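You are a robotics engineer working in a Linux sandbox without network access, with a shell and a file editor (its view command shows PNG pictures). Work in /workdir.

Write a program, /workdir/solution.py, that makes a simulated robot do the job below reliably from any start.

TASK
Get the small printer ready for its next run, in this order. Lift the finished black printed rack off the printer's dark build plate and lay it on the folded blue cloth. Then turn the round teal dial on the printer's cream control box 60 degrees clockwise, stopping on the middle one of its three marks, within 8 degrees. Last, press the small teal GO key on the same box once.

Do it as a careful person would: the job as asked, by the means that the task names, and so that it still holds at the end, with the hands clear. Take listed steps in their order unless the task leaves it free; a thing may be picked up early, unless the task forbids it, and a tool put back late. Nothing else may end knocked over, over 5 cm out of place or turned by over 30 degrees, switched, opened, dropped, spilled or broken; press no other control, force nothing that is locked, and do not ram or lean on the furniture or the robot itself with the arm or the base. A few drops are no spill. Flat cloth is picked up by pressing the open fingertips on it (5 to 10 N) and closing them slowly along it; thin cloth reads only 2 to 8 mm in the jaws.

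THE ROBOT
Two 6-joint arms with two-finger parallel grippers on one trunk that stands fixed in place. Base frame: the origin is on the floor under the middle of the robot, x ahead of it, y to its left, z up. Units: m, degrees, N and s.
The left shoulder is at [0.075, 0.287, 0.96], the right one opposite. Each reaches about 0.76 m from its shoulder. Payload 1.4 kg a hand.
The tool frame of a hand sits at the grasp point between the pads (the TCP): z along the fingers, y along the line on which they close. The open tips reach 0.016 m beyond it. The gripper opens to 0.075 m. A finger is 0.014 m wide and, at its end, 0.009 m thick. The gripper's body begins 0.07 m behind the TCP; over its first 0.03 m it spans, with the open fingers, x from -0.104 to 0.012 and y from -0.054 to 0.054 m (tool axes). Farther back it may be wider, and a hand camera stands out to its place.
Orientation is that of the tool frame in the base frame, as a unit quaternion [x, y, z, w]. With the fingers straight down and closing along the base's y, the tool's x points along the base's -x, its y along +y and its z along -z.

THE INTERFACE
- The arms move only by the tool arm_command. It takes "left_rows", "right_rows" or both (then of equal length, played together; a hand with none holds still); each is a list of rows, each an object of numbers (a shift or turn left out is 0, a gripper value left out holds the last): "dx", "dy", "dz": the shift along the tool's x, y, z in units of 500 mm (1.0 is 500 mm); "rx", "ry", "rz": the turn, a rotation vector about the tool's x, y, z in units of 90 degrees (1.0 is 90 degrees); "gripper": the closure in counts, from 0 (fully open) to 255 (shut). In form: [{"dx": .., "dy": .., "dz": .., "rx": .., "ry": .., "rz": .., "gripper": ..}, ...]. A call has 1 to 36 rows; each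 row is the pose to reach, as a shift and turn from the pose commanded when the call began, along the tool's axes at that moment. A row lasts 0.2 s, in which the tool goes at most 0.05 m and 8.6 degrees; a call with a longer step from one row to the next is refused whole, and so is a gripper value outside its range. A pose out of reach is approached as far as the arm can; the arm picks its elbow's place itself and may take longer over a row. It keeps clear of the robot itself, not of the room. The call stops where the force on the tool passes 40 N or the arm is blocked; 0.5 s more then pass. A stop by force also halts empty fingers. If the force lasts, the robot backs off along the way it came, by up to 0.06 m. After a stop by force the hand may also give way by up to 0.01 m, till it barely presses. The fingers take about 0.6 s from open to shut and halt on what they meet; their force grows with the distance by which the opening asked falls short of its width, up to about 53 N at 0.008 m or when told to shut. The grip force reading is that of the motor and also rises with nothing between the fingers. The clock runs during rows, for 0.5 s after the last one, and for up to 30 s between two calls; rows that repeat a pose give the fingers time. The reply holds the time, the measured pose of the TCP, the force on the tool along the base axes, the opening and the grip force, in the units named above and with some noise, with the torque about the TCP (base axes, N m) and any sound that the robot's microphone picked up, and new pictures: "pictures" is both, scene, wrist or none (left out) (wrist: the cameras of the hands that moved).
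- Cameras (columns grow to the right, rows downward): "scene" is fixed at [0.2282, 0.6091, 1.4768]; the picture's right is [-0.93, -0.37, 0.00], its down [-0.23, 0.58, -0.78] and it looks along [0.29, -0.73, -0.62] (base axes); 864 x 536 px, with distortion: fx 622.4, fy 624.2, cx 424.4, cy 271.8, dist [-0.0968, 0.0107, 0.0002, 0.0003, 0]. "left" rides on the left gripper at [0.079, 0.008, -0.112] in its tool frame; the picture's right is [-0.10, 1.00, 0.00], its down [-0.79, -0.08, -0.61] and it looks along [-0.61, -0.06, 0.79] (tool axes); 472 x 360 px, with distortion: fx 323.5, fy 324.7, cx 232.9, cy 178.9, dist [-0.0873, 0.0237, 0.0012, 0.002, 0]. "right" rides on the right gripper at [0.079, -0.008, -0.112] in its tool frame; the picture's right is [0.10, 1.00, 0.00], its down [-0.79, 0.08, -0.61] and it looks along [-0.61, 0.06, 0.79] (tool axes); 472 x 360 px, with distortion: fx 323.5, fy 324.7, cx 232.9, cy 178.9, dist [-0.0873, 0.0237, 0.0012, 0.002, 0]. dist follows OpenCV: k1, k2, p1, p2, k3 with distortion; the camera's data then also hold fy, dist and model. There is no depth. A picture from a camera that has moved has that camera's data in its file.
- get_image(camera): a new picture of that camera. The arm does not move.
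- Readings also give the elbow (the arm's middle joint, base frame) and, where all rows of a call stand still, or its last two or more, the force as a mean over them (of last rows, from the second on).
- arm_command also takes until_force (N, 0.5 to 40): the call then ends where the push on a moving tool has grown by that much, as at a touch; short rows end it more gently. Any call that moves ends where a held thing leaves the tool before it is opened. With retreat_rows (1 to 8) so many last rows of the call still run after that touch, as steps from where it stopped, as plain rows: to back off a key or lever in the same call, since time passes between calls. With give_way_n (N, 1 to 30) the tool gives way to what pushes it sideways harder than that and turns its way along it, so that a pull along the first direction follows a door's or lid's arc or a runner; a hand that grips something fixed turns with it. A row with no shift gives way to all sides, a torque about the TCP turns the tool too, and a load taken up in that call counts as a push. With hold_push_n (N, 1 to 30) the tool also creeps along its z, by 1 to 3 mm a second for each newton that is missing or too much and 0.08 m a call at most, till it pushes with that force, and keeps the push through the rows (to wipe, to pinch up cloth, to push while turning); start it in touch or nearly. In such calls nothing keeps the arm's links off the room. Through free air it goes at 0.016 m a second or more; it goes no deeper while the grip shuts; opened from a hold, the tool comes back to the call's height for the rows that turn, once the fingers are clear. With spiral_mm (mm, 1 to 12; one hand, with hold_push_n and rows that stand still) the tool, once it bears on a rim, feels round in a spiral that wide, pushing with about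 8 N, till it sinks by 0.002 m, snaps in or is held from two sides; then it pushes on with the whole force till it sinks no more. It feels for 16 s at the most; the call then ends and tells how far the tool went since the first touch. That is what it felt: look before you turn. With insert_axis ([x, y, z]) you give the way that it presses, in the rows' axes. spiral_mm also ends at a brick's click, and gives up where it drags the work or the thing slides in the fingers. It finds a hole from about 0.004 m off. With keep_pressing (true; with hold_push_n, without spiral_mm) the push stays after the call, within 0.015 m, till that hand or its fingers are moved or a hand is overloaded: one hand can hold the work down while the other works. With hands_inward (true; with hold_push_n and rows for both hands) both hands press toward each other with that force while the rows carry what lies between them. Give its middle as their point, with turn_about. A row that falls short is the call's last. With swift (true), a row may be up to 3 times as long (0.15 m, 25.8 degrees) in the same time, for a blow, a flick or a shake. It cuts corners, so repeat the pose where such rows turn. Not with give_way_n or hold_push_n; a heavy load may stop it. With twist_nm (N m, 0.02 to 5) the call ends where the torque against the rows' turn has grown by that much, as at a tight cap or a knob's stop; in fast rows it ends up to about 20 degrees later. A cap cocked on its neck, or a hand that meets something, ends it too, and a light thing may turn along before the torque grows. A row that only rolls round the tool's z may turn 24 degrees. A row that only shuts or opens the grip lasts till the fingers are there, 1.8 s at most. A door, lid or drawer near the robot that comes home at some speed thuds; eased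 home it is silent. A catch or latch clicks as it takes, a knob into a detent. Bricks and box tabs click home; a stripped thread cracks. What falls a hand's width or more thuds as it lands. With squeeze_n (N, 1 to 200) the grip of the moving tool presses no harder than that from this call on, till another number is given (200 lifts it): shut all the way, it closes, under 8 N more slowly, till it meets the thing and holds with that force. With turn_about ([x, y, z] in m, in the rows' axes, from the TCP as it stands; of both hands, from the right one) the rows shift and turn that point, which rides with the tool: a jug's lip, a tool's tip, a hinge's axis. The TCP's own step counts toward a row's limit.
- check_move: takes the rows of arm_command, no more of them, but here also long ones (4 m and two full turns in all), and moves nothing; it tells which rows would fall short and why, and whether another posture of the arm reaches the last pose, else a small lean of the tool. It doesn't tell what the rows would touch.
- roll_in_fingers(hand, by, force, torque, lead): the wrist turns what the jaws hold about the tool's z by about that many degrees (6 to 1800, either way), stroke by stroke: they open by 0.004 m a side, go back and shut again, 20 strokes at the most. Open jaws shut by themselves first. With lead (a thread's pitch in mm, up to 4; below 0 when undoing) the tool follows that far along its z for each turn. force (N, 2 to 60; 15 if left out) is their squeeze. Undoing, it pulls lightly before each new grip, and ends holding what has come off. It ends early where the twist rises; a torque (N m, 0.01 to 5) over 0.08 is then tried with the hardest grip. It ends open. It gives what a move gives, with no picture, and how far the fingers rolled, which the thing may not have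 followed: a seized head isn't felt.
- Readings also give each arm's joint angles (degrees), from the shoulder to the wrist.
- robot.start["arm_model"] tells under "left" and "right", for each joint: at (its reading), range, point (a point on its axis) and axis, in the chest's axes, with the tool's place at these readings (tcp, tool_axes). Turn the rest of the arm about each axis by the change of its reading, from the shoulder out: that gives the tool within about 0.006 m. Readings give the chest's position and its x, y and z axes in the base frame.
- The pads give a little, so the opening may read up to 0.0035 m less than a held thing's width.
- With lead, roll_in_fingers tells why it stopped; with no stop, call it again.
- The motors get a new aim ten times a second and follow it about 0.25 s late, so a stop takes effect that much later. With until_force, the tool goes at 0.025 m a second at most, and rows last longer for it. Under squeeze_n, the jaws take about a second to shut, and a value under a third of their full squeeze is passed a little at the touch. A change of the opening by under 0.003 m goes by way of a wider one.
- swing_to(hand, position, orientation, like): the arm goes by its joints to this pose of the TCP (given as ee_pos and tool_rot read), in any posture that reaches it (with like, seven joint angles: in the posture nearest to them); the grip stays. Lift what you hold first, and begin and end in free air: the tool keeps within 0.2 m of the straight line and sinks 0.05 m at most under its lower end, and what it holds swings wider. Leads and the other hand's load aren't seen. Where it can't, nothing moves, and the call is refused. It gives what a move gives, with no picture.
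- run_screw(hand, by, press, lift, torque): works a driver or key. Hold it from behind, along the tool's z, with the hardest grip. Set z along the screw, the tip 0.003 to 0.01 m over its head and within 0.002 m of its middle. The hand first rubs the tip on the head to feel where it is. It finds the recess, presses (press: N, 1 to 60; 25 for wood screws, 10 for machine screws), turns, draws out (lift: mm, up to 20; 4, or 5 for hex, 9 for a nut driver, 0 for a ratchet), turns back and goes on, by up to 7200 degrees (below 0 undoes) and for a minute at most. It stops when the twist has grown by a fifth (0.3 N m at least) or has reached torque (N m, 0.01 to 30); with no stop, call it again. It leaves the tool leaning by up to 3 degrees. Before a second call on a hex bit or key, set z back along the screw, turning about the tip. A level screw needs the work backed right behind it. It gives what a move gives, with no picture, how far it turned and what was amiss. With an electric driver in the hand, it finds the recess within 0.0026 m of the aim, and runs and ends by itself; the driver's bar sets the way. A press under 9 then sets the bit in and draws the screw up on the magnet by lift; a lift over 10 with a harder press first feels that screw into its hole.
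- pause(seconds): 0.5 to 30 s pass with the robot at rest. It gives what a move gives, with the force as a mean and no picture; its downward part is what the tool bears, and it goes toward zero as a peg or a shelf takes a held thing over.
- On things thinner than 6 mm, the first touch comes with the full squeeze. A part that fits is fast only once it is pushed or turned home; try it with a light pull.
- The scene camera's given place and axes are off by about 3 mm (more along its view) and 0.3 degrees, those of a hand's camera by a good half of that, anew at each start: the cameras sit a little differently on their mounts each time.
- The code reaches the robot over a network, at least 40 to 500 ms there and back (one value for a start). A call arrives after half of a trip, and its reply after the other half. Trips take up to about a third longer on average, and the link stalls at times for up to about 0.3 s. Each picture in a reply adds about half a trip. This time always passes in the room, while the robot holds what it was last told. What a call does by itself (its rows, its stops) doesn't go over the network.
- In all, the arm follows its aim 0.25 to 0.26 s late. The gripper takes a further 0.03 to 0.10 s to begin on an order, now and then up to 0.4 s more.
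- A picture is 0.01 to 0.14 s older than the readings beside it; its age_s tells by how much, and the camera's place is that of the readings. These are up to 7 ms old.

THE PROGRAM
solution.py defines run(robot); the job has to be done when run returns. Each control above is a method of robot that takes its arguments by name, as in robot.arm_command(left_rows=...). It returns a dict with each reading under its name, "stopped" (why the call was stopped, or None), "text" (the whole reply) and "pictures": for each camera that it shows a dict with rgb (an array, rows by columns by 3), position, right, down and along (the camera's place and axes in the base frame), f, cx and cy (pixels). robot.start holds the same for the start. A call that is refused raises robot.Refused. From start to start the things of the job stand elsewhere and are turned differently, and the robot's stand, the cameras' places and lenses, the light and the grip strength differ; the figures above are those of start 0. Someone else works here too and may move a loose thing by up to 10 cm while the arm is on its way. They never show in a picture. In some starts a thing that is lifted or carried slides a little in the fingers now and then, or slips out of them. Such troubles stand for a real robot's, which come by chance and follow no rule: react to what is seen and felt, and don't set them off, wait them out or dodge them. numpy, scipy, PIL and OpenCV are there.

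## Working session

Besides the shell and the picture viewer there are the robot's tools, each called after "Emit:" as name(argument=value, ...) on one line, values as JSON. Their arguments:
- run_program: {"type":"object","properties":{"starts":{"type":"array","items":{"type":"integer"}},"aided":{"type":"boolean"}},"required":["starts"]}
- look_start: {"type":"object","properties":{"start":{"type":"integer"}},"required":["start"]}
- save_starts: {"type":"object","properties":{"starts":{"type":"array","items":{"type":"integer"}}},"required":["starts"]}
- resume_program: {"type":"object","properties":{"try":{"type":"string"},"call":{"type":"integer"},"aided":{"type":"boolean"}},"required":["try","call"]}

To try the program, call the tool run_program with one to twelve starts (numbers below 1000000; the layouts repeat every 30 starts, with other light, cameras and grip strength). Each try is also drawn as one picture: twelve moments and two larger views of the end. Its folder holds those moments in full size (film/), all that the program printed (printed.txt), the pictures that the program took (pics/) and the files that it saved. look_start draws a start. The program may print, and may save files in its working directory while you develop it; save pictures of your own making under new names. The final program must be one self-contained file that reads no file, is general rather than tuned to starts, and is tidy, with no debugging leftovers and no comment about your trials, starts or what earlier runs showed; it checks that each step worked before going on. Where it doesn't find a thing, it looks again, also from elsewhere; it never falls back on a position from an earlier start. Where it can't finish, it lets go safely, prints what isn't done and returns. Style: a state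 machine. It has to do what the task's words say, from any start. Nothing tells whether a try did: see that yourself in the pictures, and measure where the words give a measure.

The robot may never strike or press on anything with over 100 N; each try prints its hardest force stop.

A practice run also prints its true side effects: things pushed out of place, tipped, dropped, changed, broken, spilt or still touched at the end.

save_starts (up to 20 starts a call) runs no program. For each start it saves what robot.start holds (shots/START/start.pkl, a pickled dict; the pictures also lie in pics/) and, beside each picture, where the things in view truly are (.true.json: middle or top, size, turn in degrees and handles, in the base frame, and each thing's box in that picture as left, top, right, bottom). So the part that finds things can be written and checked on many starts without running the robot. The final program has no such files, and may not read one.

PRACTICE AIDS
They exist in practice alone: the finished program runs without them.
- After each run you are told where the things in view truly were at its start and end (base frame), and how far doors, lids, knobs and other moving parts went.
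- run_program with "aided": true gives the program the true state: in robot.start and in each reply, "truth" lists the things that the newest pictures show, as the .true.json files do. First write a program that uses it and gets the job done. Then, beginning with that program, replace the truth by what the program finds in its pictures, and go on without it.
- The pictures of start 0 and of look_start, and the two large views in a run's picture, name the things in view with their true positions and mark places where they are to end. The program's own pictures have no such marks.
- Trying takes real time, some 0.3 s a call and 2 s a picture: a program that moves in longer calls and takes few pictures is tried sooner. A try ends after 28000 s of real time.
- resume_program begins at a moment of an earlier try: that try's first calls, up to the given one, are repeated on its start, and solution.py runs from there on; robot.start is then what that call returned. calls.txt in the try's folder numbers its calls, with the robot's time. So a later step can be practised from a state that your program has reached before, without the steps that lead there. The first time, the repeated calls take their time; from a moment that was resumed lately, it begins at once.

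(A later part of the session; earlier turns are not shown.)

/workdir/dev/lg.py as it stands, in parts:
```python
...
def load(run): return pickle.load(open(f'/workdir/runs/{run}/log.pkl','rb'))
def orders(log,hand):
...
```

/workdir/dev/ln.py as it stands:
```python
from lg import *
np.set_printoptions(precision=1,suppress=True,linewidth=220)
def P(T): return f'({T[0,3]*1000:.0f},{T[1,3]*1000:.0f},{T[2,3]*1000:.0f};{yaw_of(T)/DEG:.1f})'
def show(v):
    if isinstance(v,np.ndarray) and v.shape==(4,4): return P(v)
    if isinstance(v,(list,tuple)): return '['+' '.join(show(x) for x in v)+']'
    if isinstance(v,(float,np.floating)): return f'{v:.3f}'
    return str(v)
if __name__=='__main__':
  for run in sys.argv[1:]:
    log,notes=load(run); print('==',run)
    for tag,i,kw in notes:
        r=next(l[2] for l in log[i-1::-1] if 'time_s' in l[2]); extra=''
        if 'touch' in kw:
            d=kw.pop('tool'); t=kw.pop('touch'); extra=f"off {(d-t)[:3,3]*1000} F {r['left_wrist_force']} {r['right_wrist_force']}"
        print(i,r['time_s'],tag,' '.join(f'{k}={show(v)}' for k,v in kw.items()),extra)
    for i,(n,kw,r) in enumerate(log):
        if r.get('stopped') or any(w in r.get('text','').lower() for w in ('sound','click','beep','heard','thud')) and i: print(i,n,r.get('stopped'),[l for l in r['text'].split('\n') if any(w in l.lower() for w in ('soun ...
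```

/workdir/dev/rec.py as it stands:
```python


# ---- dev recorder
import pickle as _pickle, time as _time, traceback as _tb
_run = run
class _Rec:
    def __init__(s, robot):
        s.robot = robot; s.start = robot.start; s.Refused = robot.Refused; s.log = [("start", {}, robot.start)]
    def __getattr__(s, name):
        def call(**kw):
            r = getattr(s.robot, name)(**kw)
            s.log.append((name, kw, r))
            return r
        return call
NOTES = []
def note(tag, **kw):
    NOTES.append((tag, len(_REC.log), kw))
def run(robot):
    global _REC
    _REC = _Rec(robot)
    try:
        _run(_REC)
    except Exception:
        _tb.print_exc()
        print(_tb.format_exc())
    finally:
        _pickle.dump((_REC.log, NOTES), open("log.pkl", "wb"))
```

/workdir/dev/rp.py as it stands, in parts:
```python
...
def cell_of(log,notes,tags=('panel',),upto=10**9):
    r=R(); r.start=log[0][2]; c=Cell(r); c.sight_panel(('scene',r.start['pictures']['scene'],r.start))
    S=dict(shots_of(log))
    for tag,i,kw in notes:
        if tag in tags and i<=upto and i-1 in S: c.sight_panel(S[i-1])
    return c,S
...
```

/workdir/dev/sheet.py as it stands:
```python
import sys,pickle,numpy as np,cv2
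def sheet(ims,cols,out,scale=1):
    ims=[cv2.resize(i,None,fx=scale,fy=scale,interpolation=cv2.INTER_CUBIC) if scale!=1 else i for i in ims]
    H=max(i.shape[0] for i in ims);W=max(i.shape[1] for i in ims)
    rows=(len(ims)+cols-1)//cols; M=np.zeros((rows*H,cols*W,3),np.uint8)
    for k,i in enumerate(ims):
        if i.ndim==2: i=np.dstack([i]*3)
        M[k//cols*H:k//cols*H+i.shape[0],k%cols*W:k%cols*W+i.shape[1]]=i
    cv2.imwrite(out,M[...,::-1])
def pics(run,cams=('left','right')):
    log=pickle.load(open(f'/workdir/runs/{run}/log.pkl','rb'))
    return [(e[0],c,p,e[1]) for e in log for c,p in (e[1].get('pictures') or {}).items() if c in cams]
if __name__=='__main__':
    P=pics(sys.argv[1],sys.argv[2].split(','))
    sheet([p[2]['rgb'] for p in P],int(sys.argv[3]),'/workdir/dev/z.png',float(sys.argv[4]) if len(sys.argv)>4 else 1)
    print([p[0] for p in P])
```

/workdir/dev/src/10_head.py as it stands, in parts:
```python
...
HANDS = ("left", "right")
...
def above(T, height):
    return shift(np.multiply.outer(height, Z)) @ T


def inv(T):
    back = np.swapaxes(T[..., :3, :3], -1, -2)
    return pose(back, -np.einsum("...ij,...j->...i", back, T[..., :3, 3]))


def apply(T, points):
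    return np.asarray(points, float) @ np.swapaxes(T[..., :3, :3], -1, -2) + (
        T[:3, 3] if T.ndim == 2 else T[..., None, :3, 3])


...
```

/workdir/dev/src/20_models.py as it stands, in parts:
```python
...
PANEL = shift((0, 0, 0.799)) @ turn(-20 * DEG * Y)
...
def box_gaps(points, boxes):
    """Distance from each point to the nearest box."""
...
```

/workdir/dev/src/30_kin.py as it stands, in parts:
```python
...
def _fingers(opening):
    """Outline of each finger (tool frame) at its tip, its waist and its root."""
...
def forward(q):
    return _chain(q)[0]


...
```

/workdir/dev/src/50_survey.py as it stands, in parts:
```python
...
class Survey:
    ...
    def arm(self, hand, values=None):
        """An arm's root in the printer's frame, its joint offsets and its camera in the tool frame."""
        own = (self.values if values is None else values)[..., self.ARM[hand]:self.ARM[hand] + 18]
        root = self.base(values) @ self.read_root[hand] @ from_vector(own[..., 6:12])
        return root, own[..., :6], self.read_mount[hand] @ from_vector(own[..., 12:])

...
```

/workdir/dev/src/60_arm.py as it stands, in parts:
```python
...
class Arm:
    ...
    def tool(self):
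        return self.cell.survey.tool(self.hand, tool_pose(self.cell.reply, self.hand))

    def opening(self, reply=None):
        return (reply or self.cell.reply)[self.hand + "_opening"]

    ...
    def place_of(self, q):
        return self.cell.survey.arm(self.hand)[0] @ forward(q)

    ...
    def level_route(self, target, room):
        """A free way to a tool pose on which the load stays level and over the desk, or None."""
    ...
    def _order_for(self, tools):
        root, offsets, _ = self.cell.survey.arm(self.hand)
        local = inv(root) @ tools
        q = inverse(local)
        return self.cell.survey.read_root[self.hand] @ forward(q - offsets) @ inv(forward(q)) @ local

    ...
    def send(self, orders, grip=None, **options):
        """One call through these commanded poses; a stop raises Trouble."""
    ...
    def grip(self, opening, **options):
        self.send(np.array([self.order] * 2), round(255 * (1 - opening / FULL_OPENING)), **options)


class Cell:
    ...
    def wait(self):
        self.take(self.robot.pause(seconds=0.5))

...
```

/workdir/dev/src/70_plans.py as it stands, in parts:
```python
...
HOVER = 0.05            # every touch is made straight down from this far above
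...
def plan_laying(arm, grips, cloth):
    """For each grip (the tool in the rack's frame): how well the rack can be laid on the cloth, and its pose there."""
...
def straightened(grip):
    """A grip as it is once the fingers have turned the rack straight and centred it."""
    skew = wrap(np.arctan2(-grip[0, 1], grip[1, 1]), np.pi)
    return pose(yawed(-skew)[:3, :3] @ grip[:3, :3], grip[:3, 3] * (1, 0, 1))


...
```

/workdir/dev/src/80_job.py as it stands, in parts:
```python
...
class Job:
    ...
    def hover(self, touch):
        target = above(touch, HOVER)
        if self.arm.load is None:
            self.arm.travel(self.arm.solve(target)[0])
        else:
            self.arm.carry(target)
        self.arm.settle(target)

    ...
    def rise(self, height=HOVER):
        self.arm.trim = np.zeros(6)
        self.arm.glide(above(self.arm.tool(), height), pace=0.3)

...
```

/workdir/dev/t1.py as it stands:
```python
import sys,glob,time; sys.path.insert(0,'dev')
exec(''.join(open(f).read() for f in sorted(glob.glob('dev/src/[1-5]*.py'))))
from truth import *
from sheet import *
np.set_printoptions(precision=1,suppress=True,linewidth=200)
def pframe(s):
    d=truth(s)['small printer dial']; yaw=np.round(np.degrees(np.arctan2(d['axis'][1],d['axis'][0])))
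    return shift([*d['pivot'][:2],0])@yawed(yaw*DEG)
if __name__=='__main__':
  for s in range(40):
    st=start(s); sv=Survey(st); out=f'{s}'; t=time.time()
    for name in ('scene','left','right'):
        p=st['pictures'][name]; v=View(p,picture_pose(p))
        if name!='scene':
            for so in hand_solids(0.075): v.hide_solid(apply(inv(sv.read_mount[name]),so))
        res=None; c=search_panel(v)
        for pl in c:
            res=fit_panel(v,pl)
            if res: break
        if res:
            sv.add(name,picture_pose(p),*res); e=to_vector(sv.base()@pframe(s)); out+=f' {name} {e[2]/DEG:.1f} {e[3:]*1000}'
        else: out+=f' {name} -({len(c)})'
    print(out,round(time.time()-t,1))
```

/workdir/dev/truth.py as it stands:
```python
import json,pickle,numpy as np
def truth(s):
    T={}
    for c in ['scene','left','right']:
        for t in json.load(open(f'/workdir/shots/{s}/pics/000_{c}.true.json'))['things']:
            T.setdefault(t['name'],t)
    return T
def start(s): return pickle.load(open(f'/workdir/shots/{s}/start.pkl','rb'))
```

View /workdir/runs/021_start44/film.png

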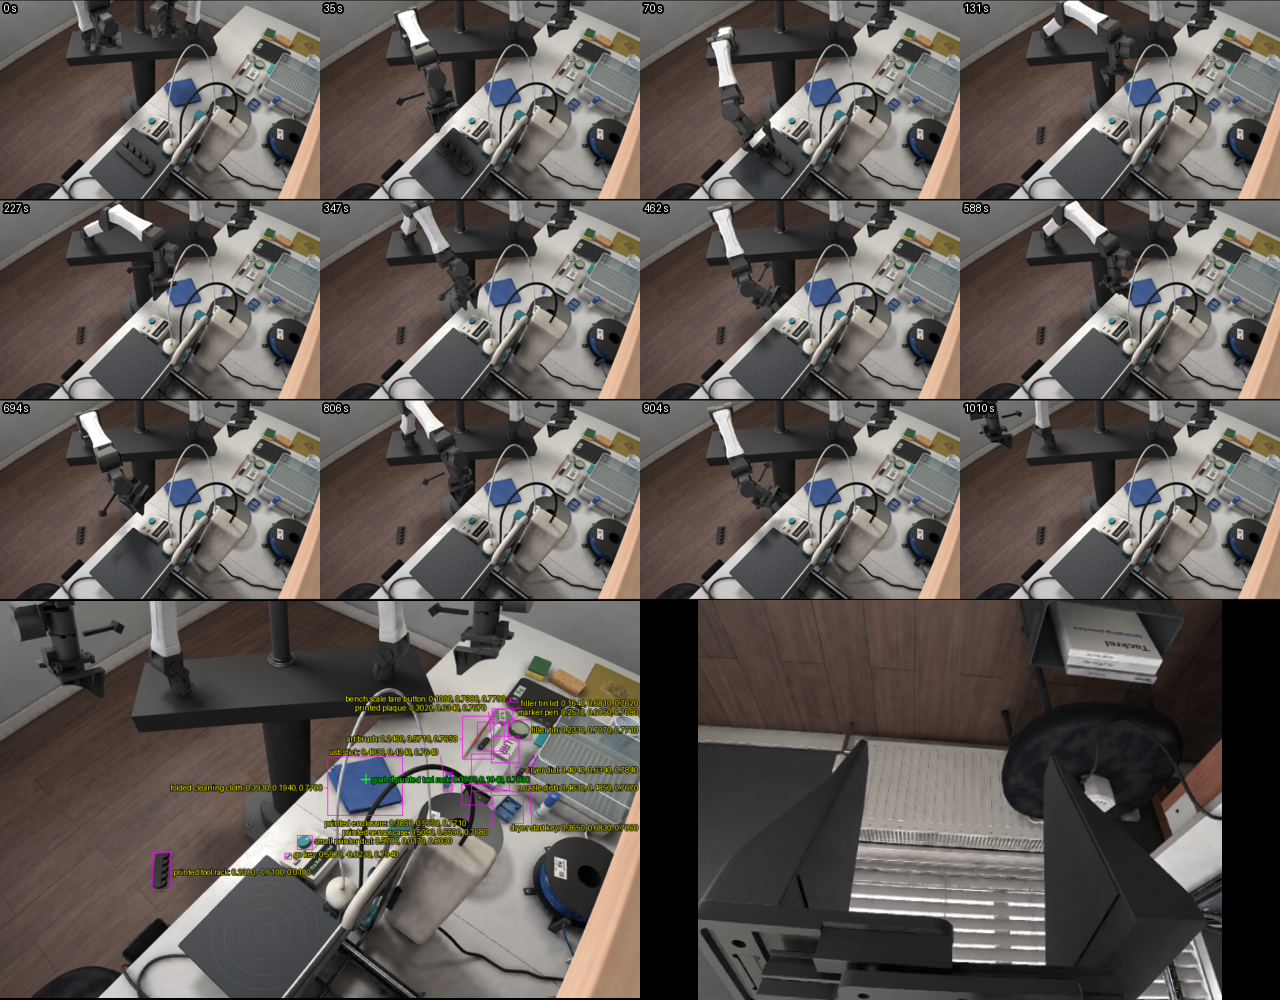

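```bash
cd /workdir; python dev/ln.py 021_start44 2>&1 | head -32 | cut -c1-220; cat dev/l5.py; cat dev/lg.py; cat dev/rp.py
```

```text
== 021_start44
7 9.0 panel ok=True 
11 17.4 panel ok=True 
14 21.5 panel ok=True 
17 26.1 panel ok=True 
19 27.7 cloth cloth=(0,244,780;54.0) match=0.804 
21 29.4 racks fits=[[(71,-190,850;0.0) 0.824] [(-16,-263,850;90.1) 0.321]] 
24 34.6 racks fits=[[(72,-190,850;0.0) 0.793] [(72,-190,850;-0.2) 0.792]] 
28 46.6 racks fits=[[(73,-190,850;-0.0) 0.765] [(73,-190,850;-0.0) 0.764]] 
43 71.2 racks fits=[[(71,-190,850;-0.1) 0.625] [(71,-190,850;-0.2) 0.625]] 
43 71.2 hover rack=(73,-190,850;-0.0) here=0.625 best=(71,-190,850;-0.1) there=0.625 own=0.722 
46 78.0 down height=0.001 
47 79.3 shut opening=0.062 grip=(-48,-0,12;-180.0) off [ 1.8 -0.4  3.1] F [0.8, 1.5, 0.7] [-5.1, -1.0, 2.5]
49 85.5 trouble text=the right arm was stopped: stopped in row 15 (right hand): the held thing left the tool; the commanded pose is now the measured one 
53 89.4 cloth cloth=(0,244,780;54.0) match=0.804 
55 91.1 racks fits=[[(62,-341,850;179.7) 0.358] [(-16,-182,850;89.9) 0.298]] 
58 100.8 racks fits=[[(62,-341,850;179.7) 0.358] [(62,-341,850;179.7) 0.358]] 
62 116.8 racks fits=[[(62,-341,850;179.7) 0.358] [(-16,-182,850;89.9) 0.298]] 
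65 132.1 racks fits=[[(61,-28,821;-89.8) 0.278] [(164,-142,850;-85.6) 0.257]] 
68 146.2 racks fits=[[(62,-27,822;-88.5) 0.252] [(62,-27,822;-88.3) 0.252]] 
71 157.9 racks fits=[[(71,-38,825;-90.0) 0.277] [(65,-38,823;-90.2) 0.274]] 
74 170.9 racks fits=[[(71,-38,825;-90.1) 0.341] [(210,-101,850;141.9) 0.305]] 
74 170.9 trouble text=the rack is not to be seen 
79 187.0 cloth cloth=(0,244,780;54.0) match=0.803 
81 188.8 racks fits=[[(-16,-263,850;90.0) 0.333] [(34,-87,811;-0.2) 0.333]] 
84 197.1 racks fits=[[(-16,-263,850;90.0) 0.333] [(-16,-263,850;90.0) 0.333]] 
88 214.7 racks fits=[[(-16,-263,850;90.0) 0.333] [(-16,-263,850;90.0) 0.333]] 
91 227.8 racks fits=[[(201,-113,850;-178.9) 0.442] [(217,-92,850;161.4) 0.329]] 
94 241.1 racks fits=[[(148,-113,850;-179.9) 0.322] [(113,-50,760;-91.5) 0.278]] 
97 253.4 racks fits=[[(150,-113,850;-179.8) 0.327] [(148,-113,850;-179.9) 0.322]] 
100 265.0 racks fits=[[(-103,3,760;90.6) 0.216] [(33,215,780;55.3) 0.207]] 
100 265.0 trouble text=the rack is not to be seen 
from rp import *
run=sys.argv[1]; a,b=int(sys.argv[2]),int(sys.argv[3]); hand=sys.argv[4] if len(sys.argv)>4 else 'right'
log,notes=load(run); c,S=cell_of(log,notes,('panel','pointer'),upto=a); root,off,_=c.survey.arm(hand)
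for i,name,qo,qm,path,r in orders(log,hand):
    if a<=i<=b:
        O,M=root@forward(qo+off),root@forward(qm+off)
        print(i,name[:5],r['time_s'],'order',O[:3,3]*1000,'meas',M[:3,3]*1000,'pitch %.1f yaw %.1f roll %.1f bend %.0f'%(np.degrees(np.arcsin(-M[2,2])),np.degrees(np.arctan2(-M[0,1],M[1,1])),np.degrees(M[2,1]),qm[2]/DEG),'F',r[hand+'_wrist_force'],r[hand+'_opening'])
import sys; sys.path.insert(0,'dev')
from t1 import *
import pickle
def load(run): return pickle.load(open(f'/workdir/runs/{run}/log.pkl','rb'))
def orders(log,hand):
    st=log[0][2]; sv=Survey(st); R=inv(sv.read_root[hand]); o=tool_pose(st,hand); out=[]
    for i,(name,kw,r) in enumerate(log):
        rows=kw.get(hand+'_rows')
        path=None
        if rows:
            path=o@from_vector(np.array([[w.get(k,0) for k in ('rx','ry','rz','dx','dy','dz')] for w in rows])*np.repeat([90*DEG,0.5],3))
            o=path[-1]
            if r['stopped']: o=tool_pose(r,hand)
        if hand+'_ee_pos' in r: out.append((i,name,inverse(R@o),inverse(R@tool_pose(r,hand)),None if path is None else inverse(R@path),r))
    return out
if __name__=='__main__':
    np.set_printoptions(precision=2,suppress=True,linewidth=200,formatter={'float':lambda v:f'{v:6.2f}'})
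    log,notes=load(sys.argv[1]); prev=None
    for i,name,qo,qm,path,r in orders(log,sys.argv[2]):
        if prev is not None: print(i,name[:5],'dord',(qo-prev[0])/DEG,'dmeas',(qm-prev[1])/DEG,'lag',(qo-qm)/DEG,r['time_s'])
        prev=qo,qm
"""replay helpers: rebuild the cell from a log"""
from ln import *
exec(''.join(open(f).read() for f in sorted(glob.glob('dev/src/[6-7]*.py'))),globals())
class R: pass
def shots_of(log):
    out=[]; last=log[0][2]
    for i,(n,kw,r) in enumerate(log):
        if 'time_s' in r and 'left_ee_pos' in r: last=r
        if n=='get_image': out.append((i,(kw['camera'],r['pictures'][kw['camera']],last)))
    return out
def cell_of(log,notes,tags=('panel',),upto=10**9):
    r=R(); r.start=log[0][2]; c=Cell(r); c.sight_panel(('scene',r.start['pictures']['scene'],r.start))
    S=dict(shots_of(log))
    for tag,i,kw in notes:
        if tag in tags and i<=upto and i-1 in S: c.sight_panel(S[i-1])
    return c,S
gam=lambda im: np.clip(((im/255.)**0.6)*330,0,255).astype(np.uint8)
```

```bash
cd /workdir; python dev/l5.py 021_start44 43 53; python - <<'E'
import sys; sys.path.insert(0,'dev')
from rp import *
for run,a,b in (('021_start44',47,51),):
    log,notes=load(run)
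    for i in range(a,b): print(i,log[i][2]['text'][:1500]); print()
E
ls runs/021_start44 runs/021_start44/film; python dev/ln.py 020_start28 | cut -c1-200
```

```text
43 arm_c 75.8 order [  24.5 -189.   863. ] meas [  25.  -189.5  872.2] pitch 20.9 yaw -0.0 roll 0.2 bend 33 F [-2.7, -1.0, 2.0] 0.0751
44 arm_c 76.9 order [  24.4 -189.1  855.2] meas [  25.5 -189.8  867.7] pitch 20.7 yaw -0.0 roll -0.1 bend 34 F [0.2, 0.2, 2.3] 0.0751
45 arm_c 78.0 order [  24.3 -189.1  850.7] meas [  26.  -190.3  865.1] pitch 20.5 yaw -0.1 roll -0.1 bend 34 F [-1.2, -0.8, 1.7] 0.0751
46 arm_c 79.3 order [  24.3 -189.1  850.7] meas [  26.5 -190.1  865.3] pitch 20.1 yaw 0.1 roll -0.2 bend 34 F [-5.1, -1.0, 2.5] 0.0623
47 arm_c 81.6 order [  26.5 -190.1  915.3] meas [  22.3 -187.9  893.5] pitch 22.0 yaw -0.0 roll 1.1 bend 31 F [4.0, 0.8, -2.6] 0.0623
48 arm_c 85.5 order [-19.6  37.  874.7] meas [-19.6  37.  874.7] pitch 21.2 yaw 3.6 roll 0.2 bend 91 F [-2.4, -1.1, 0.2] 0.0003
49 pause 86.7 order [-19.6  37.  874.7] meas [-19.5  36.8 874.7] pitch 21.1 yaw 3.5 roll 0.1 bend 91 F [-1.8, -0.4, -1.2] 0.0003
50 arm_c 88.2 order [-19.6  37.  874.7] meas [-19.4  36.4 874.9] pitch 21.1 yaw 3.5 roll 0.1 bend 91 F [-2.9, -1.3, 0.0] 0.0746
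51 pause 89.4 order [-19.6  37.  874.7] meas [-19.4  36.4 874.9] pitch 21.1 yaw 3.5 roll 0.1 bend 91 F [-3.3, -0.4, -0.7] 0.0746
53 pause 91.1 order [-19.6  37.  874.7] meas [-18.7  36.2 875.2] pitch 21.1 yaw 3.5 roll 0.1 bend 91 F [-3.4, -2.0, 0.1] 0.0746
47 time_s: 81.6
left_ee_pos: [0.2181, 0.4583, 1.0152]
left_tool_rot: [-0.379, 0.915, 0.054, 0.128]
left_wrist_force: [-0.1, 0.7, 1.2]
left_ft_torque: [-0.02, 0.04, 0.04]
left_opening: 0.0753
left_grasp_force: 0.0
left_joint angles: [-45.0, -15.1, 0.0, 108.9, 70.2, 90.2, 0.1]
left_elbow: [0.0225, 0.2627, 1.2132]
right_ee_pos: [0.7227, -0.098, 0.8875]
right_tool_rot: [-0.292, 0.78, 0.234, 0.502]
right_wrist_force: [4.0, 0.8, -2.6]
right_ft_torque: [-0.03, -0.01, 0.02]
right_opening: 0.0623
right_grasp_force: 54.4
right_joint angles: [10.2, 67.1, 0.0, 44.9, 5.1, 57.7, -10.9]
right_elbow: [0.315, -0.2532, 1.0661]
right joints allow a turn about the tool's z of: [130.0, -100.0]
chest position: [-0.0, -0.0, 0.96]
chest axes: [[1.0, 0.0, 0.0], [0.0, 1.0, 0.0], [0.0, 0.0, 1.0]]

48 time_s: 85.5
left_ee_pos: [0.2181, 0.4583, 1.0152]
left_tool_rot: [-0.379, 0.915, 0.055, 0.128]
left_wrist_force: [1.0, 0.6, -0.1]
left_ft_torque: [-0.02, 0.0, -0.01]
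left_opening: 0.0753
left_grasp_force: 0.0
left_joint angles: [-44.9, -15.1, 0.0, 108.9, 70.2, 90.2, 0.1]
left_elbow: [0.0219, 0.2615, 1.2146]
right_ee_pos: [0.536, 0.0318, 0.8697]
right_tool_rot: [-0.32, 0.765, 0.244, 0.503]
right_wrist_force: [-2.4, -1.1, 0.2]
right_ft_torque: [0.0, -0.02, -0.05]
right_opening: 0.0003
right_grasp_force: 41.4
right_joint angles: [30.4, 39.4, 0.0, 104.5, -30.8, 73.2, -3.9]
right_elbow: [0.2228, -0.2052, 1.1633]
right joints allow a turn about the tool's z of: [120.0, -110.0]
chest position: [-0.0, -0.0, 0.96]
chest axes: [[1.0, 0.0, 0.0], [0.0, 1.0, 0.0], [0.0, 0.0, 1.0]]
heard: click, thud
stopped in row 15 (right hand): the held thing left the tool; the commanded pose is now the measured one

49 time_s: 86.7
left_ee_pos: [0.2181, 0.4582, 1.0152]
left_tool_rot: [-0.379, 0.915, 0.055, 0.128]
left_wrist_force: [0.1, -0.1, 0.1]
left_mean force: [0.38, 0.27, 0.3]
left_ft_torque: [-0.01, 0.01, -0.01]
left_opening: 0.0753
left_grasp_force: 0.0
left_joint angles: [-44.9, -15.1, 0.0, 108.9, 70.2, 90.2, 0.1]
left_elbow: [0.0219, 0.2615, 1.2146]
right_ee_pos: [0.5362, 0.0317, 0.8697]
right_tool_rot: [-0.32, 0.765, 0.244, 0.504]
right_wrist_force: [-1.8, -0.4, -1.2]
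right_mean force: [-1.8, -0.74, 0.25]
right_ft_torque: [0.03, 0.0, 0.02]
right_opening: 0.0003
right_grasp_force: 41.2
right_joint angles: [30.4, 39.4, 0.0, 104.5, -30.8, 73.2, -3.9]
right_elbow: [0.2228, -0.2052, 1.1633]
chest position: [-0.0, -0.0, 0.96]
chest axes: [[1.0, 0.0, 0.0], [0.0, 1.0, 0.0], [0.0, 0.0, 1.0]]

50 time_s: 88.2
left_ee_pos: [0.2181, 0.4582, 1.0152]
left_tool_rot: [-0.379, 0.915, 0.055, 0.128]
left_wrist_force: [-0.5, 0.7, 0.5]
left_mean force: [0.35, 0.08, 0.3]
left_ft_torque: [0.01, 0.01, -0.04]
left_opening: 0.0753
left_grasp_force: 0.1
left_joint angles: [-44.9, -15.1, 0.0, 108.9, 70.2, 90.2, 0.1]
left_elbow: [0.0219, 0.2615, 1.2146]
right_ee_pos: [0.5365, 0.0315, 0.8699]
right_tool_rot: [-0.32, 0.765, 0.244, 0.504]
right_wrist_force: [-2.9, -1.3, 0.0]
right_mean force: [-2.81, -0.96, -0.03]
right_ft_torque: [-0.01, -0.04, 0.02]
right_opening: 0.0746
right_grasp_force: 0.0
right_joint angles: [30.4, 39.4, 0.0, 104.4, -30.8, 73.2, -3.9]
right_elbow: [0.2228, -0.2052, 1.1633]
right joints allow a turn about the tool's z of: [120.0, -110.0]
chest position: [-0.0, -0.0, 0.96]
chest axes: [[1.0, 0.0, 0.0], [0.0, 1.0, 0.0], [0.0, 0.0, 1.0]]

runs/021_start44:
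calls.txt
film
film.png
log.pkl
pics
printed.txt
solution.py

runs/021_start44/film:
00_0s.png
01_35s.png
02_70s.png
03_131s.png
04_227s.png
05_347s.png
06_462s.png
07_588s.png
08_694s.png
09_806s.png
10_904s.png
11_1010s.png
== 020_start28
7 10.3 panel ok=True 
11 19.0 panel ok=True 
14 23.2 panel ok=True 
17 27.2 panel ok=True 
19 28.9 cloth cloth=(-6,194,780;75.0) match=0.020 
22 32.8 cloth cloth=(-20,180,780;69.0) match=0.838 
24 34.6 racks fits=[[(108,-306,850;3.5) 0.747] [(102,-269,850;-175.0) 0.354]] 
27 41.7 racks fits=[[(106,-310,850;4.5) 0.589] [(106,-310,850;4.5) 0.589]] 
31 54.2 racks fits=[[(107,-308,850;4.2) 0.572] [(105,-308,850;4.1) 0.564]] 
39 70.4 racks fits=[[(191,-322,850;0.8) 0.421] [(194,-273,850;-90.9) 0.308]] 
39 70.4 hover rack=(107,-308,850;4.2) here=0.104 best=(191,-322,850;0.8) there=0.421 own=0.506 
41 80.5 down height=0.001 
42 81.8 shut opening=0.062 grip=(-48,-0,14;180.0) off [2.4 0.5 2.7] F [0.5, 1.4, 0.5] [0.0, 0.4, 2.0]
44 87.0 trouble text=the right arm was stopped: stopped in row 10 (right hand): the held thing left the tool; the commanded pose is now the measured one 
48 90.9 cloth cloth=(-18,168,780;69.0) match=0.448 
51 97.1 cloth cloth=(-16,172,780;69.0) match=0.926 
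53 98.9 racks fits=[[(85,-254,850;6.0) 0.871] [(49,-112,850;0.5) 0.344]] 
56 105.2 racks fits=[[(85,-259,850;6.1) 0.764] [(85,-259,850;6.3) 0.762]] 
60 117.7 racks fits=[[(84,-256,850;6.5) 0.676] [(84,-259,850;6.4) 0.675]] 
68 132.9 racks fits=[[(53,140,760;-111.5) 0.396] [(43,117,780;-111.7) 0.395]] 
68 132.9 hover rack=(84,-256,850;6.5) here=0.151 best=(53,140,760;-111.5) there=0.396 own=0.546 
70 141.9 down height=0.000 
71 143.2 shut opening=0.062 grip=(-40,-0,14;-180.0) off [1.1 1.2 2.1] F [-0.3, 0.6, -0.3] [0.6, 0.4, 2.9]
77 153.3 overcloth here=0.676 best=(-18,168,780;69.0) there=0.695 opening=0.062 
86 165.0 down height=0.007 opening=0.062 
93 174.6 laid fit=0.769 rack=(-10,181,780;39.2) cloth=(-18,168,780;69.0) 
96 180.3 panel ok=True 
96 180.3 pointer angle=1.047 
107 196.1 down height=0.001 
108 197.4 shut opening=0.032 off [2.1 0.8 1.1] F [0.0, 0.2, 0.2] [1.4, 2.0, 4.2]
115 210.6 panel ok=True 
115 210.6 pointer angle=0.003 
118 214.1 panel ok=True 
130 232.6 press bearing=0.013 off [3.7 3.1 0.8] F [-0.2, 0.8, -0.2] [3.7, 2.8, 2.6]
135 239.3 panel ok=True 
135 239.3 display same=0.268 clicks=1 
43 arm_command stopped in row 10 (right hand): the held thing left the tool; the commanded pose is now the measured one []
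108 arm_command None ['heard: click']
129 arm_command None ['heard: click']
```

```bash
cd /workdir; python dev/l5.py 020_start28 40 46; sed -n 44,52p runs/021_start44/calls.txt | cut -c1-160; python - <<'E'
import sys; sys.path.insert(0,'dev')
from rp import *
for run,call in (('021_start44',48),('020_start28',43)):
    log,notes=load(run); c,S=cell_of(log,notes,upto=call); root,off,_=c.survey.arm('right')
    for i,name,qo,qm,path,r in orders(log,'right'):
        if i==call:
            print(run, log[i-1][2]['time_s'], r['time_s'], r.get('heard'))
            for k,q in enumerate(path):
                O=root@forward(q+off); print(k+1,O[:3,3]*1000,'%.1f'%np.degrees(np.arctan2(-O[0,1],O[1,1])))
E
```

```text
40 arm_c 80.5 order [  58.3 -311.9  855.2] meas [  61.9 -311.1  866.9] pitch 29.9 yaw 4.2 roll 0.2 bend 88 F [0.3, 1.7, 1.8] 0.0748
41 arm_c 81.8 order [  58.3 -311.9  855.2] meas [  61.9 -310.8  866.8] pitch 29.9 yaw 4.2 roll 0.2 bend 88 F [0.0, 0.4, 2.0] 0.0625
42 arm_c 84.0 order [  61.9 -310.8  916.8] meas [  56.3 -311.6  898.3] pitch 32.2 yaw 4.2 roll -0.1 bend 85 F [-1.3, 0.0, -3.3] 0.0625
43 arm_c 87.0 order [  28.6 -182.2  922.5] meas [  28.6 -182.2  922.5] pitch 30.0 yaw 17.7 roll 0.4 bend 82 F [2.1, 0.8, 0.6] 0.0002
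44 pause 88.1 order [  28.6 -182.2  922.5] meas [  28.7 -182.5  922.3] pitch 30.0 yaw 17.7 roll 0.4 bend 82 F [0.5, 1.3, 1.0] 0.0002
45 arm_c 89.8 order [  28.6 -182.2  922.5] meas [  28.5 -182.8  922.3] pitch 30.0 yaw 17.6 roll 0.3 bend 82 F [1.0, 0.8, 0.0] 0.0751
46 pause 90.9 order [  28.6 -182.2  922.5] meas [  28.5 -182.8  922.3] pitch 30.0 yaw 17.6 roll 0.3 bend 82 F [0.4, -0.2, 0.2] 0.0751
44 76.9 s arm_command
45 78.0 s arm_command
46 79.3 s arm_command
47 81.6 s arm_command
48 85.5 s arm_command
49 86.7 s pause
50 88.2 s arm_command
51 89.4 s pause
52 89.5 s get_image
021_start44 81.6 85.5 click, thud
1 [  24.7 -184.3  915. ] 0.0
2 [  20.3 -170.7  914.1] -0.2
3 [  14.2 -151.5  912.8] -0.5
4 [   8.1 -132.3  911.6] -0.8
5 [   2.8 -113.2  909.7] -0.9
6 [  0.  -93.7 906.1] -0.3
7 [ -2.7 -74.1 902.5] 0.2
8 [ -5.4 -54.6 898.9] 0.8
9 [ -8.1 -35.1 895.3] 1.3
10 [-10.8 -15.7 891.8] 1.9
11 [-13.5   3.8 888.2] 2.4
12 [-16.2  23.3 884.6] 3.0
13 [-18.9  42.7 881. ] 3.5
14 [-21.6  62.2 877.5] 4.1
15 [-24.3  81.6 873.9] 4.6
16 [-26.9 101.  870.3] 5.2
17 [-29.6 120.4 866.7] 5.7
18 [-32.3 139.8 863.2] 6.3
19 [-35.  159.2 859.6] 6.8
20 [-37.6 178.6 856. ] 7.4
21 [-40.3 198.  852.5] 7.9
22 [-42.9 217.4 848.9] 8.5
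23 [-44.8 231.  846.4] 8.8
24 [-45.6 236.8 845.3] 9.0
020_start28 84.0 87.0 None
1 [  60.4 -305.3  917.1] 4.8
2 [  57.  -292.3  917.8] 6.2
3 [  52.1 -273.7  918.7] 8.1
4 [  47.2 -255.2  919.6] 10.0
5 [  42.4 -236.6  920.5] 12.0
6 [  37.6 -218.   921.4] 13.9
7 [  32.9 -199.4  922.4] 15.8
8 [  28.2 -180.7  923.3] 17.8
9 [  23.5 -162.1  924.2] 19.7
10 [  18.9 -143.4  925.1] 21.7
11 [  14.4 -124.6  926.1] 23.6
12 [   9.8 -105.9  927. ] 25.6
13 [  5.4 -87.1 927.9] 27.5
14 [  0.9 -68.3 928.9] 29.5
```

```bash
cd /workdir; cat > dev/xs1.py <<'E'

SQ=200
def experiment(job):
    cell,arm=job.cell,job.arm
    arm.grip(0,squeeze_n=SQ)
    cell.wait()
    print('opening',arm.opening(),cell.reply['right_grasp_force'])
    job.taken_at=arm.tool()
    arm.load, cell.rack = inv(straightened(inv(cell.rack) @ job.taken_at)), None
    job.rise()
    scores, racks = plan_laying(arm, inv(arm.load)[None], cell.cloth)
    touch = racks[0] @ inv(arm.load)
    try:
        job.hover(touch)
    except Trouble as t:
        print(t, cell.reply['time_s'], cell.reply.get('heard'), arm.tool()[:3,3]*1000)
    for k in range(2): cell.robot.get_image(camera='scene')
    cell.wait(); print(cell.reply.get('heard'), arm.opening())
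E
sed -i 's/^SQ=.*/SQ=15/' dev/xs1.py; python dev/mkres.py 021_start44 45 dev/xs1.py
```

```text
(no output)
```

Emit:
resume_program(try="021_start44", call=45)

```text
start 44: the program ran to its end; ended at 88 s after 7 calls; force stops 0; side effects: none; picture: runs/022_start44/film.png
truly, at the start (base frame, m): printed tool rack middle [0.755, -0.063, 0.86], turned 45.0 degrees; folded cleaning cloth middle [0.393, 0.194, 0.77], turned 10.0 degrees; small printer dial middle [0.57, 0.017, 0.803], turned to 0.0 degrees (shut 0.0, open 120.0); go key middle [0.597, -0.023, 0.794], slid to -0.0 (shut 0.0, open 0.002); small printer type key middle [0.62, -0.003, 0.805], slid to -0.0 (shut 0.0, open 0.002); usb stick middle [0.403, 0.424, 0.764], turned -25.0 degrees
truly, at the end (base frame, m): printed tool rack middle [0.621, -0.043, 0.803], turned 37.0 degrees; folded cleaning cloth middle [0.393, 0.194, 0.77], turned 10.0 degrees; small printer dial middle [0.57, 0.017, 0.803], turned to 0.0 degrees (shut 0.0, open 120.0); go key middle [0.597, -0.023, 0.794], slid to -0.0 (shut 0.0, open 0.002); small printer type key middle [0.62, -0.003, 0.805], slid to -0.0 (shut 0.0, open 0.002); small printer bed middle [0.787, -0.07, 0.837], slid to 0.0 (shut 0.0, open 0.17); slate build plate middle [0.791, -0.072, 0.849], turned -45.0 degrees; small printer power switch middle [0.735, 0.187, 0.85], turned to 12.0 degrees (shut -12.0, open 12.0); small printer head middle [0.788, 0.073, 0.984], slid to 0.0 (shut -0.015, open 0.21); art brush middle [0.246, 0.571, 0.765], turned -43.0 degrees; marker pen middle [0.251, 0.605, 0.769], turned -48.0 degrees; printed enclosure middle [0.385, 0.555, 0.771], turned -45.0 degrees; small printer beam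 middle [0.832, 0.057, 0.986], slid to 0.0 (shut -0.08, open 0.08); usb stick middle [0.403, 0.424, 0.764], turned -25.0 degrees; small printer feed tube middle [0.691, 0.158, 1.117]; printed plaque middle [0.302, 0.634, 0.767], turned -45.0 degrees
truly, parts that move: small printer dial turns from 0 (shut) to 120 (open) degrees: 0 at the start, 0 to 0 on the way, 0 at the end; go key slides from 0 (shut) to 2 (open) mm: -0 at the start, -0 to -0 on the way, -0 at the end; small printer type key slides from 0 (shut) to 2 (open) mm: -0 at the start, -0 to -0 on the way, -0 at the end; dryer dial turns from 0 (shut) to 120 (open) degrees: 0 at the start, 0 to 0 on the way, 0 at the end; dryer start key slides from 0 (shut) to 2 (open) mm: -0 at the start, -0 to -0 on the way, -0 at the end; bench scale tare button slides from 0 (shut) to 2 (open) mm: -0 at the start, -0 to -0 on the way, -0 at the end; small printer bed slides from 0 (shut) to 170 (open) mm: 0 at the start, 0 to 0 on the way, 0 at the end; small printer head slides from -15 (shut) to 210 (open) mm: 0 at the start, 0 to 0 on the way, 0 at the end
opening 0.0632 13.3
the right arm was stopped: stopped in row 13 (right hand): the held thing left the tool; the commanded pose is now the measured one 86.4 None [-29.7  11.4 889.8]
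None 0.0156
```

View /workdir/runs/022_start44/film.png

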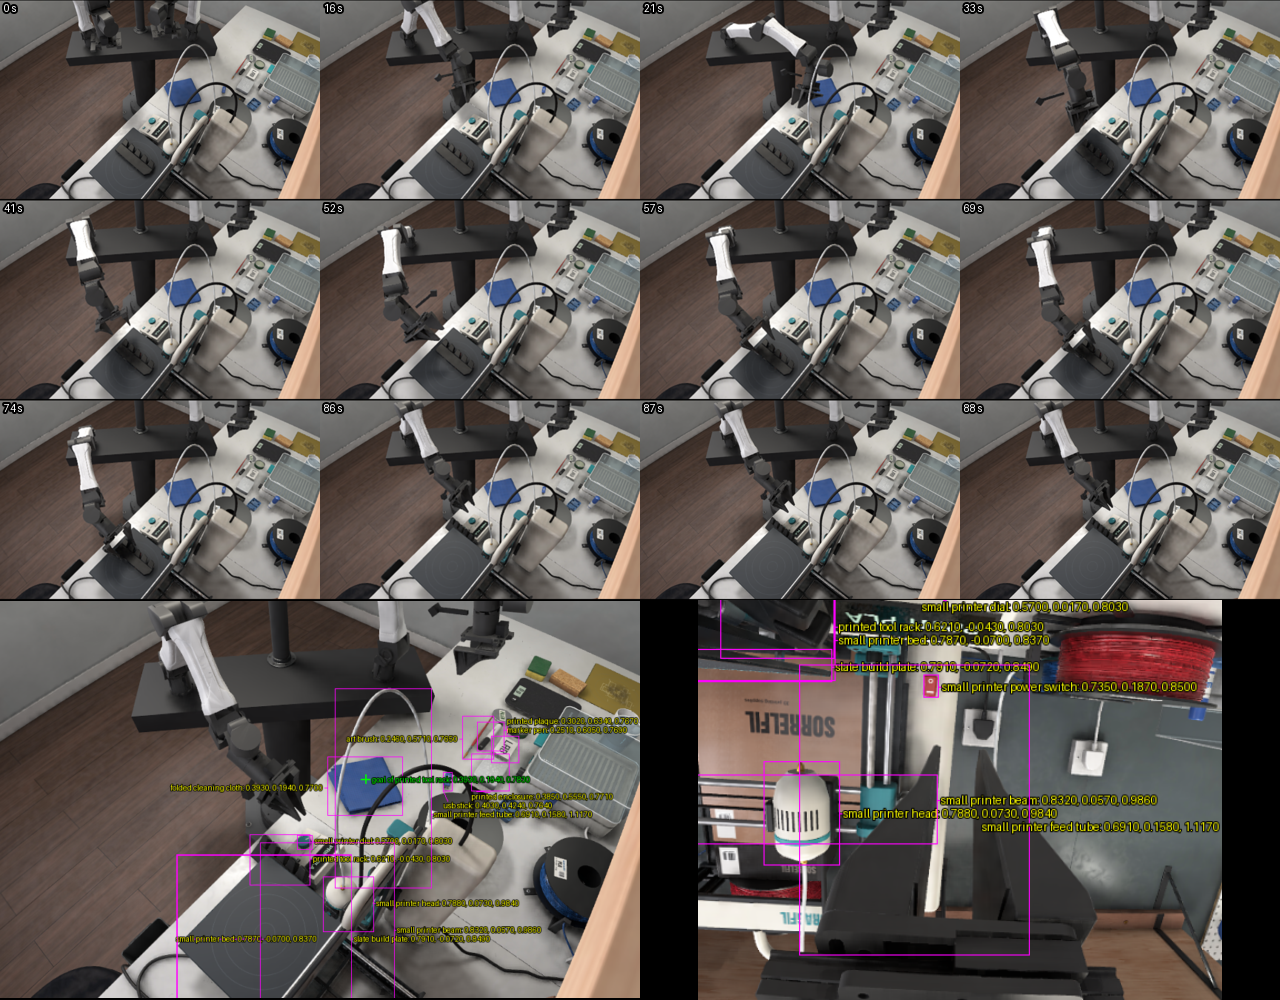

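```bash
cd /workdir; python dev/ln.py 021_start48 | tail -18 | cut -c1-200; cat > dev/tk.py <<'E'
"""closest approach of the finger solids to the TYPE key, by the survey"""
from rp import *
for run in sys.argv[1:]:
    log,notes=load(run); c,S=cell_of(log,notes,('panel',)); out=[]
    for hand in HANDS:
      root,off,_=c.survey.arm(hand)
      for i,name,qo,qm,path,r in orders(log,hand):
        M=root@forward(qm+off); pts=[]
        for cuts in _fingers(r[hand+'_opening']):
            for a,b in zip(cuts,cuts[1:]):
                for t in np.linspace(0,1,20):
                    f=a+(b-a)*t
                    for k in range(4): pts+=list(np.linspace(f[k],f[(k+1)%4],6))
        p=apply(M,np.array(pts))
        g=box_gaps(p,[(PANEL,(0.0155,-0.0585,-0.001),(0.0245,-0.0415,0.0012))]).min()
        if g<0.012: out.append(f"{i}:{g*1000:.1f}(p{np.degrees(np.arcsin(-(inv(PANEL)@M)[2,2])):.0f},h{np.degrees(np.arctan2(-M[0,1],M[1,1])):.0f},o{r[hand+'_opening']*1000:.0f})")
    print(run,' '.join(out))
E
python dev/tk.py 021_start48 021_start40 021_start41 021_start42 021_start43 021_start50 021_start51
```

```text
38 65.5 hover rack=(73,-187,850;0.6) here=0.731 best=(72,-188,850;1.7) there=0.732 own=0.483 
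41 71.5 down height=0.002 
42 72.7 shut opening=0.062 grip=(-24,-0,14;-180.0) off [ 3.4 -2.4  3.1] F [0.9, 0.2, 0.5] [-4.9, -0.5, 1.8]
49 85.5 overcloth here=0.689 best=(-38,148,780;81.0) there=0.704 opening=0.062 
54 92.6 down height=0.005 opening=0.062 
61 101.5 laid fit=0.850 rack=(-32,151,780;36.7) cloth=(-38,148,780;81.0) 
64 106.7 panel ok=True 
64 106.7 pointer angle=1.042 
72 119.3 down height=0.002 
73 120.6 shut opening=0.032 off [-0.9 -0.6  1.1] F [-0.2, 0.2, -0.3] [-0.2, 1.0, 5.1]
80 132.6 panel ok=True 
80 132.6 pointer angle=-0.015 
83 135.8 panel ok=True 
98 154.7 press bearing=0.013 off [ 2.1 -0.3  0.8] F [1.3, 0.7, 0.6] [-1.7, -0.4, 4.0]
103 161.3 panel ok=True 
103 161.3 display same=0.252 clicks=1 
73 arm_command None ['heard: click']
97 arm_command None ['heard: click']Traceback (most recent call last):
  File "/workdir/dev/tk.py", line 9, in <module>
    for cuts in _fingers(r[hand+'_opening']):
                ^^^^^^^^
NameError: name '_fingers' is not defined
```

```bash
cd /workdir; cat dev/t1.py | head -20; sed -i 's/^from rp import \*/from rp import *\nimport t1; _fingers=t1._fingers/' dev/tk.py; python dev/tk.py 021_start48 021_start40 021_start41 021_start42 021_start43 021_start50 021_start51;  python dev/l5.py 021_start48 69 78; python dev/l5.py 021_start48 92 99
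```

```text
import sys,glob,time; sys.path.insert(0,'dev')
exec(''.join(open(f).read() for f in sorted(glob.glob('dev/src/[1-5]*.py'))))
from truth import *
from sheet import *
np.set_printoptions(precision=1,suppress=True,linewidth=200)
def pframe(s):
    d=truth(s)['small printer dial']; yaw=np.round(np.degrees(np.arctan2(d['axis'][1],d['axis'][0])))
    return shift([*d['pivot'][:2],0])@yawed(yaw*DEG)
if __name__=='__main__':
  for s in range(40):
    st=start(s); sv=Survey(st); out=f'{s}'; t=time.time()
    for name in ('scene','left','right'):
        p=st['pictures'][name]; v=View(p,picture_pose(p))
        if name!='scene':
            for so in hand_solids(0.075): v.hide_solid(apply(inv(sv.read_mount[name]),so))
        res=None; c=search_panel(v)
        for pl in c:
            res=fit_panel(v,pl)
            if res: break
        if res:
021_start48 74:2.4(p88,h29,o54)
021_start40 70:10.2(p90,h23,o54) 71:11.0(p90,h23,o54) 72:10.3(p90,h23,o54)
021_start41 67:10.3(p75,h-0,o54) 68:9.8(p75,h-0,o54) 69:9.7(p75,h-0,o54)
021_start42 65:10.2(p80,h-0,o54) 66:9.9(p80,h-0,o54)
021_start43 68:9.5(p90,h23,o54) 69:8.2(p90,h23,o54)
021_start50 64:10.2(p80,h-0,o54) 65:9.4(p80,h0,o54)
021_start51 76:10.9(p89,h23,o54) 77:10.2(p89,h23,o54) 78:10.1(p89,h23,o54)
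69 arm_c 117.3 order [ -6.2  -0.3 808.1] meas [ -3.3  -0.2 817. ] pitch 70.2 yaw 90.2 roll -19.4 bend 57 F [0.0, 0.3, 1.1] 0.0537
70 arm_c 118.3 order [ -6.3  -0.4 802.3] meas [ -3.7  -0.2 815. ] pitch 70.1 yaw 90.1 roll -19.5 bend 57 F [2.0, 1.8, 4.4] 0.0537
71 arm_c 119.3 order [ -6.3  -0.4 798.5] meas [ -3.7  -0.1 814.9] pitch 70.1 yaw 90.1 roll -19.5 bend 57 F [2.2, 2.1, 5.7] 0.0537
72 arm_c 120.6 order [ -6.3  -0.4 798.5] meas [ -6.   -0.3 814.3] pitch 70.5 yaw 90.2 roll -19.1 bend 58 F [-0.2, 1.0, 5.1] 0.0322
73 arm_c 125.2 order [ -6.4  -0.4 795.4] meas [ -5.2  -0.3 814.3] pitch 70.1 yaw 29.9 roll -10.1 bend 35 F [-10.9, -7.6, 4.3] 0.0321
74 arm_c 126.4 order [ -6.4  -0.4 795.4] meas [ -0.2  -6.5 817. ] pitch 68.8 yaw 29.3 roll -11.6 bend 35 F [-0.9, -1.3, 4.4] 0.0542
75 arm_c 128.7 order [ -0.2  -6.5 867. ] meas [ -2.2  -6.5 860.1] pitch 69.8 yaw 29.5 roll -10.9 bend 25 F [-5.4, -3.2, -2.1] 0.0542
76 arm_c 129.9 order [ -0.2  -6.5 867. ] meas [ -1.5  -6.8 859.8] pitch 69.3 yaw 29.3 roll -11.2 bend 26 F [6.4, 4.5, 0.5] 0.0748
77 arm_c 131.5 order [-28.8  -8.3 913.7] meas [-28.7  -9.6 909.6] pitch 71.6 yaw 21.6 roll -12.5 bend 23 F [12.3, 8.1, 2.8] 0.0748
78 pause 132.6 order [-28.8  -8.3 913.7] meas [-29.1  -9.3 909.2] pitch 71.7 yaw 21.7 roll -12.5 bend 23 F [6.4, 3.0, 1.6] 0.0748
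92 arm_c 149.6 order [-20.8 -47.9 810.9] meas [-19.1 -48.  816.4] pitch 70.3 yaw 83.4 roll -19.2 bend 56 F [0.9, 0.1, 0.5] 0.0001
93 arm_c 150.6 order [-18.9 -47.9 813.6] meas [-19.5 -47.7 816.1] pitch 70.5 yaw 83.5 roll -19.0 bend 55 F [-5.0, -2.8, 0.6] 0.0001
94 arm_c 151.7 order [-16.7 -48.2 816.5] meas [-17.9 -47.9 817.9] pitch 70.2 yaw 83.6 roll -19.3 bend 55 F [-1.2, -1.6, 0.2] 0.0001
95 arm_c 152.7 order [-16.7 -48.2 810.5] meas [-15.8 -47.8 817.9] pitch 69.8 yaw 83.8 roll -19.7 bend 55 F [-1.4, -0.4, 1.4] 0.0001
96 arm_c 153.7 order [-16.8 -48.3 804.5] meas [-15.6 -47.8 813.4] pitch 69.9 yaw 83.8 roll -19.6 bend 55 F [-0.4, -1.8, 1.0] 0.0001
97 arm_c 154.7 order [-16.9 -48.3 798.5] meas [-15.1 -48.2 811.8] pitch 69.8 yaw 83.8 roll -19.7 bend 55 F [-1.7, -0.4, 4.0] 0.0001
98 arm_c 157.0 order [-15.1 -48.2 861.8] meas [-17.7 -47.8 850.9] pitch 71.0 yaw 83.6 roll -18.5 bend 50 F [-0.3, 0.2, -3.2] 0.0001
99 arm_c 158.4 order [-15.1 -48.2 861.8] meas [-17.8 -48.3 852.4] pitch 70.9 yaw 83.6 roll -18.7 bend 50 F [0.3, -0.2, -1.0] 0.0747
```

```bash
cd /workdir; cat > dev/xs2.py <<'E'

SQ=200
def experiment(job):
    cell,arm=job.cell,job.arm
    arm.grip(0,squeeze_n=SQ)
    job.taken_at=arm.tool()
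    arm.load, cell.rack = inv(straightened(inv(cell.rack) @ job.taken_at)), None
    job.rise()
    scores, racks = plan_laying(arm, inv(arm.load)[None], cell.cloth)
    touch = racks[0] @ inv(arm.load)
    way=arm.place_of(arm.level_route(above(touch,HOVER),0.025))
    orders=arm._order_for(way)
    d=np.r_[0,np.cumsum(np.linalg.norm(np.diff(way[:,:3,3],axis=0),axis=1))]
    try:
        for s in np.arange(0.02,0.30,0.02):
            arm.send(orders[np.searchsorted(d,s)][None],pictures='both')
            r=cell.reply
            print(r['time_s'],arm.tool()[:3,3]*1000,arm.opening(),r['right_grasp_force'],r.get('heard'))
    except Trouble as t:
        print(t, cell.reply['time_s'], cell.reply.get('heard'), arm.tool()[:3,3]*1000)
    cell.robot.get_image(camera='scene')
    cell.wait(); print(cell.reply.get('heard'), arm.opening())
E
python dev/mkres.py 021_start44 45 dev/xs2.py
```

```text
(no output)
```

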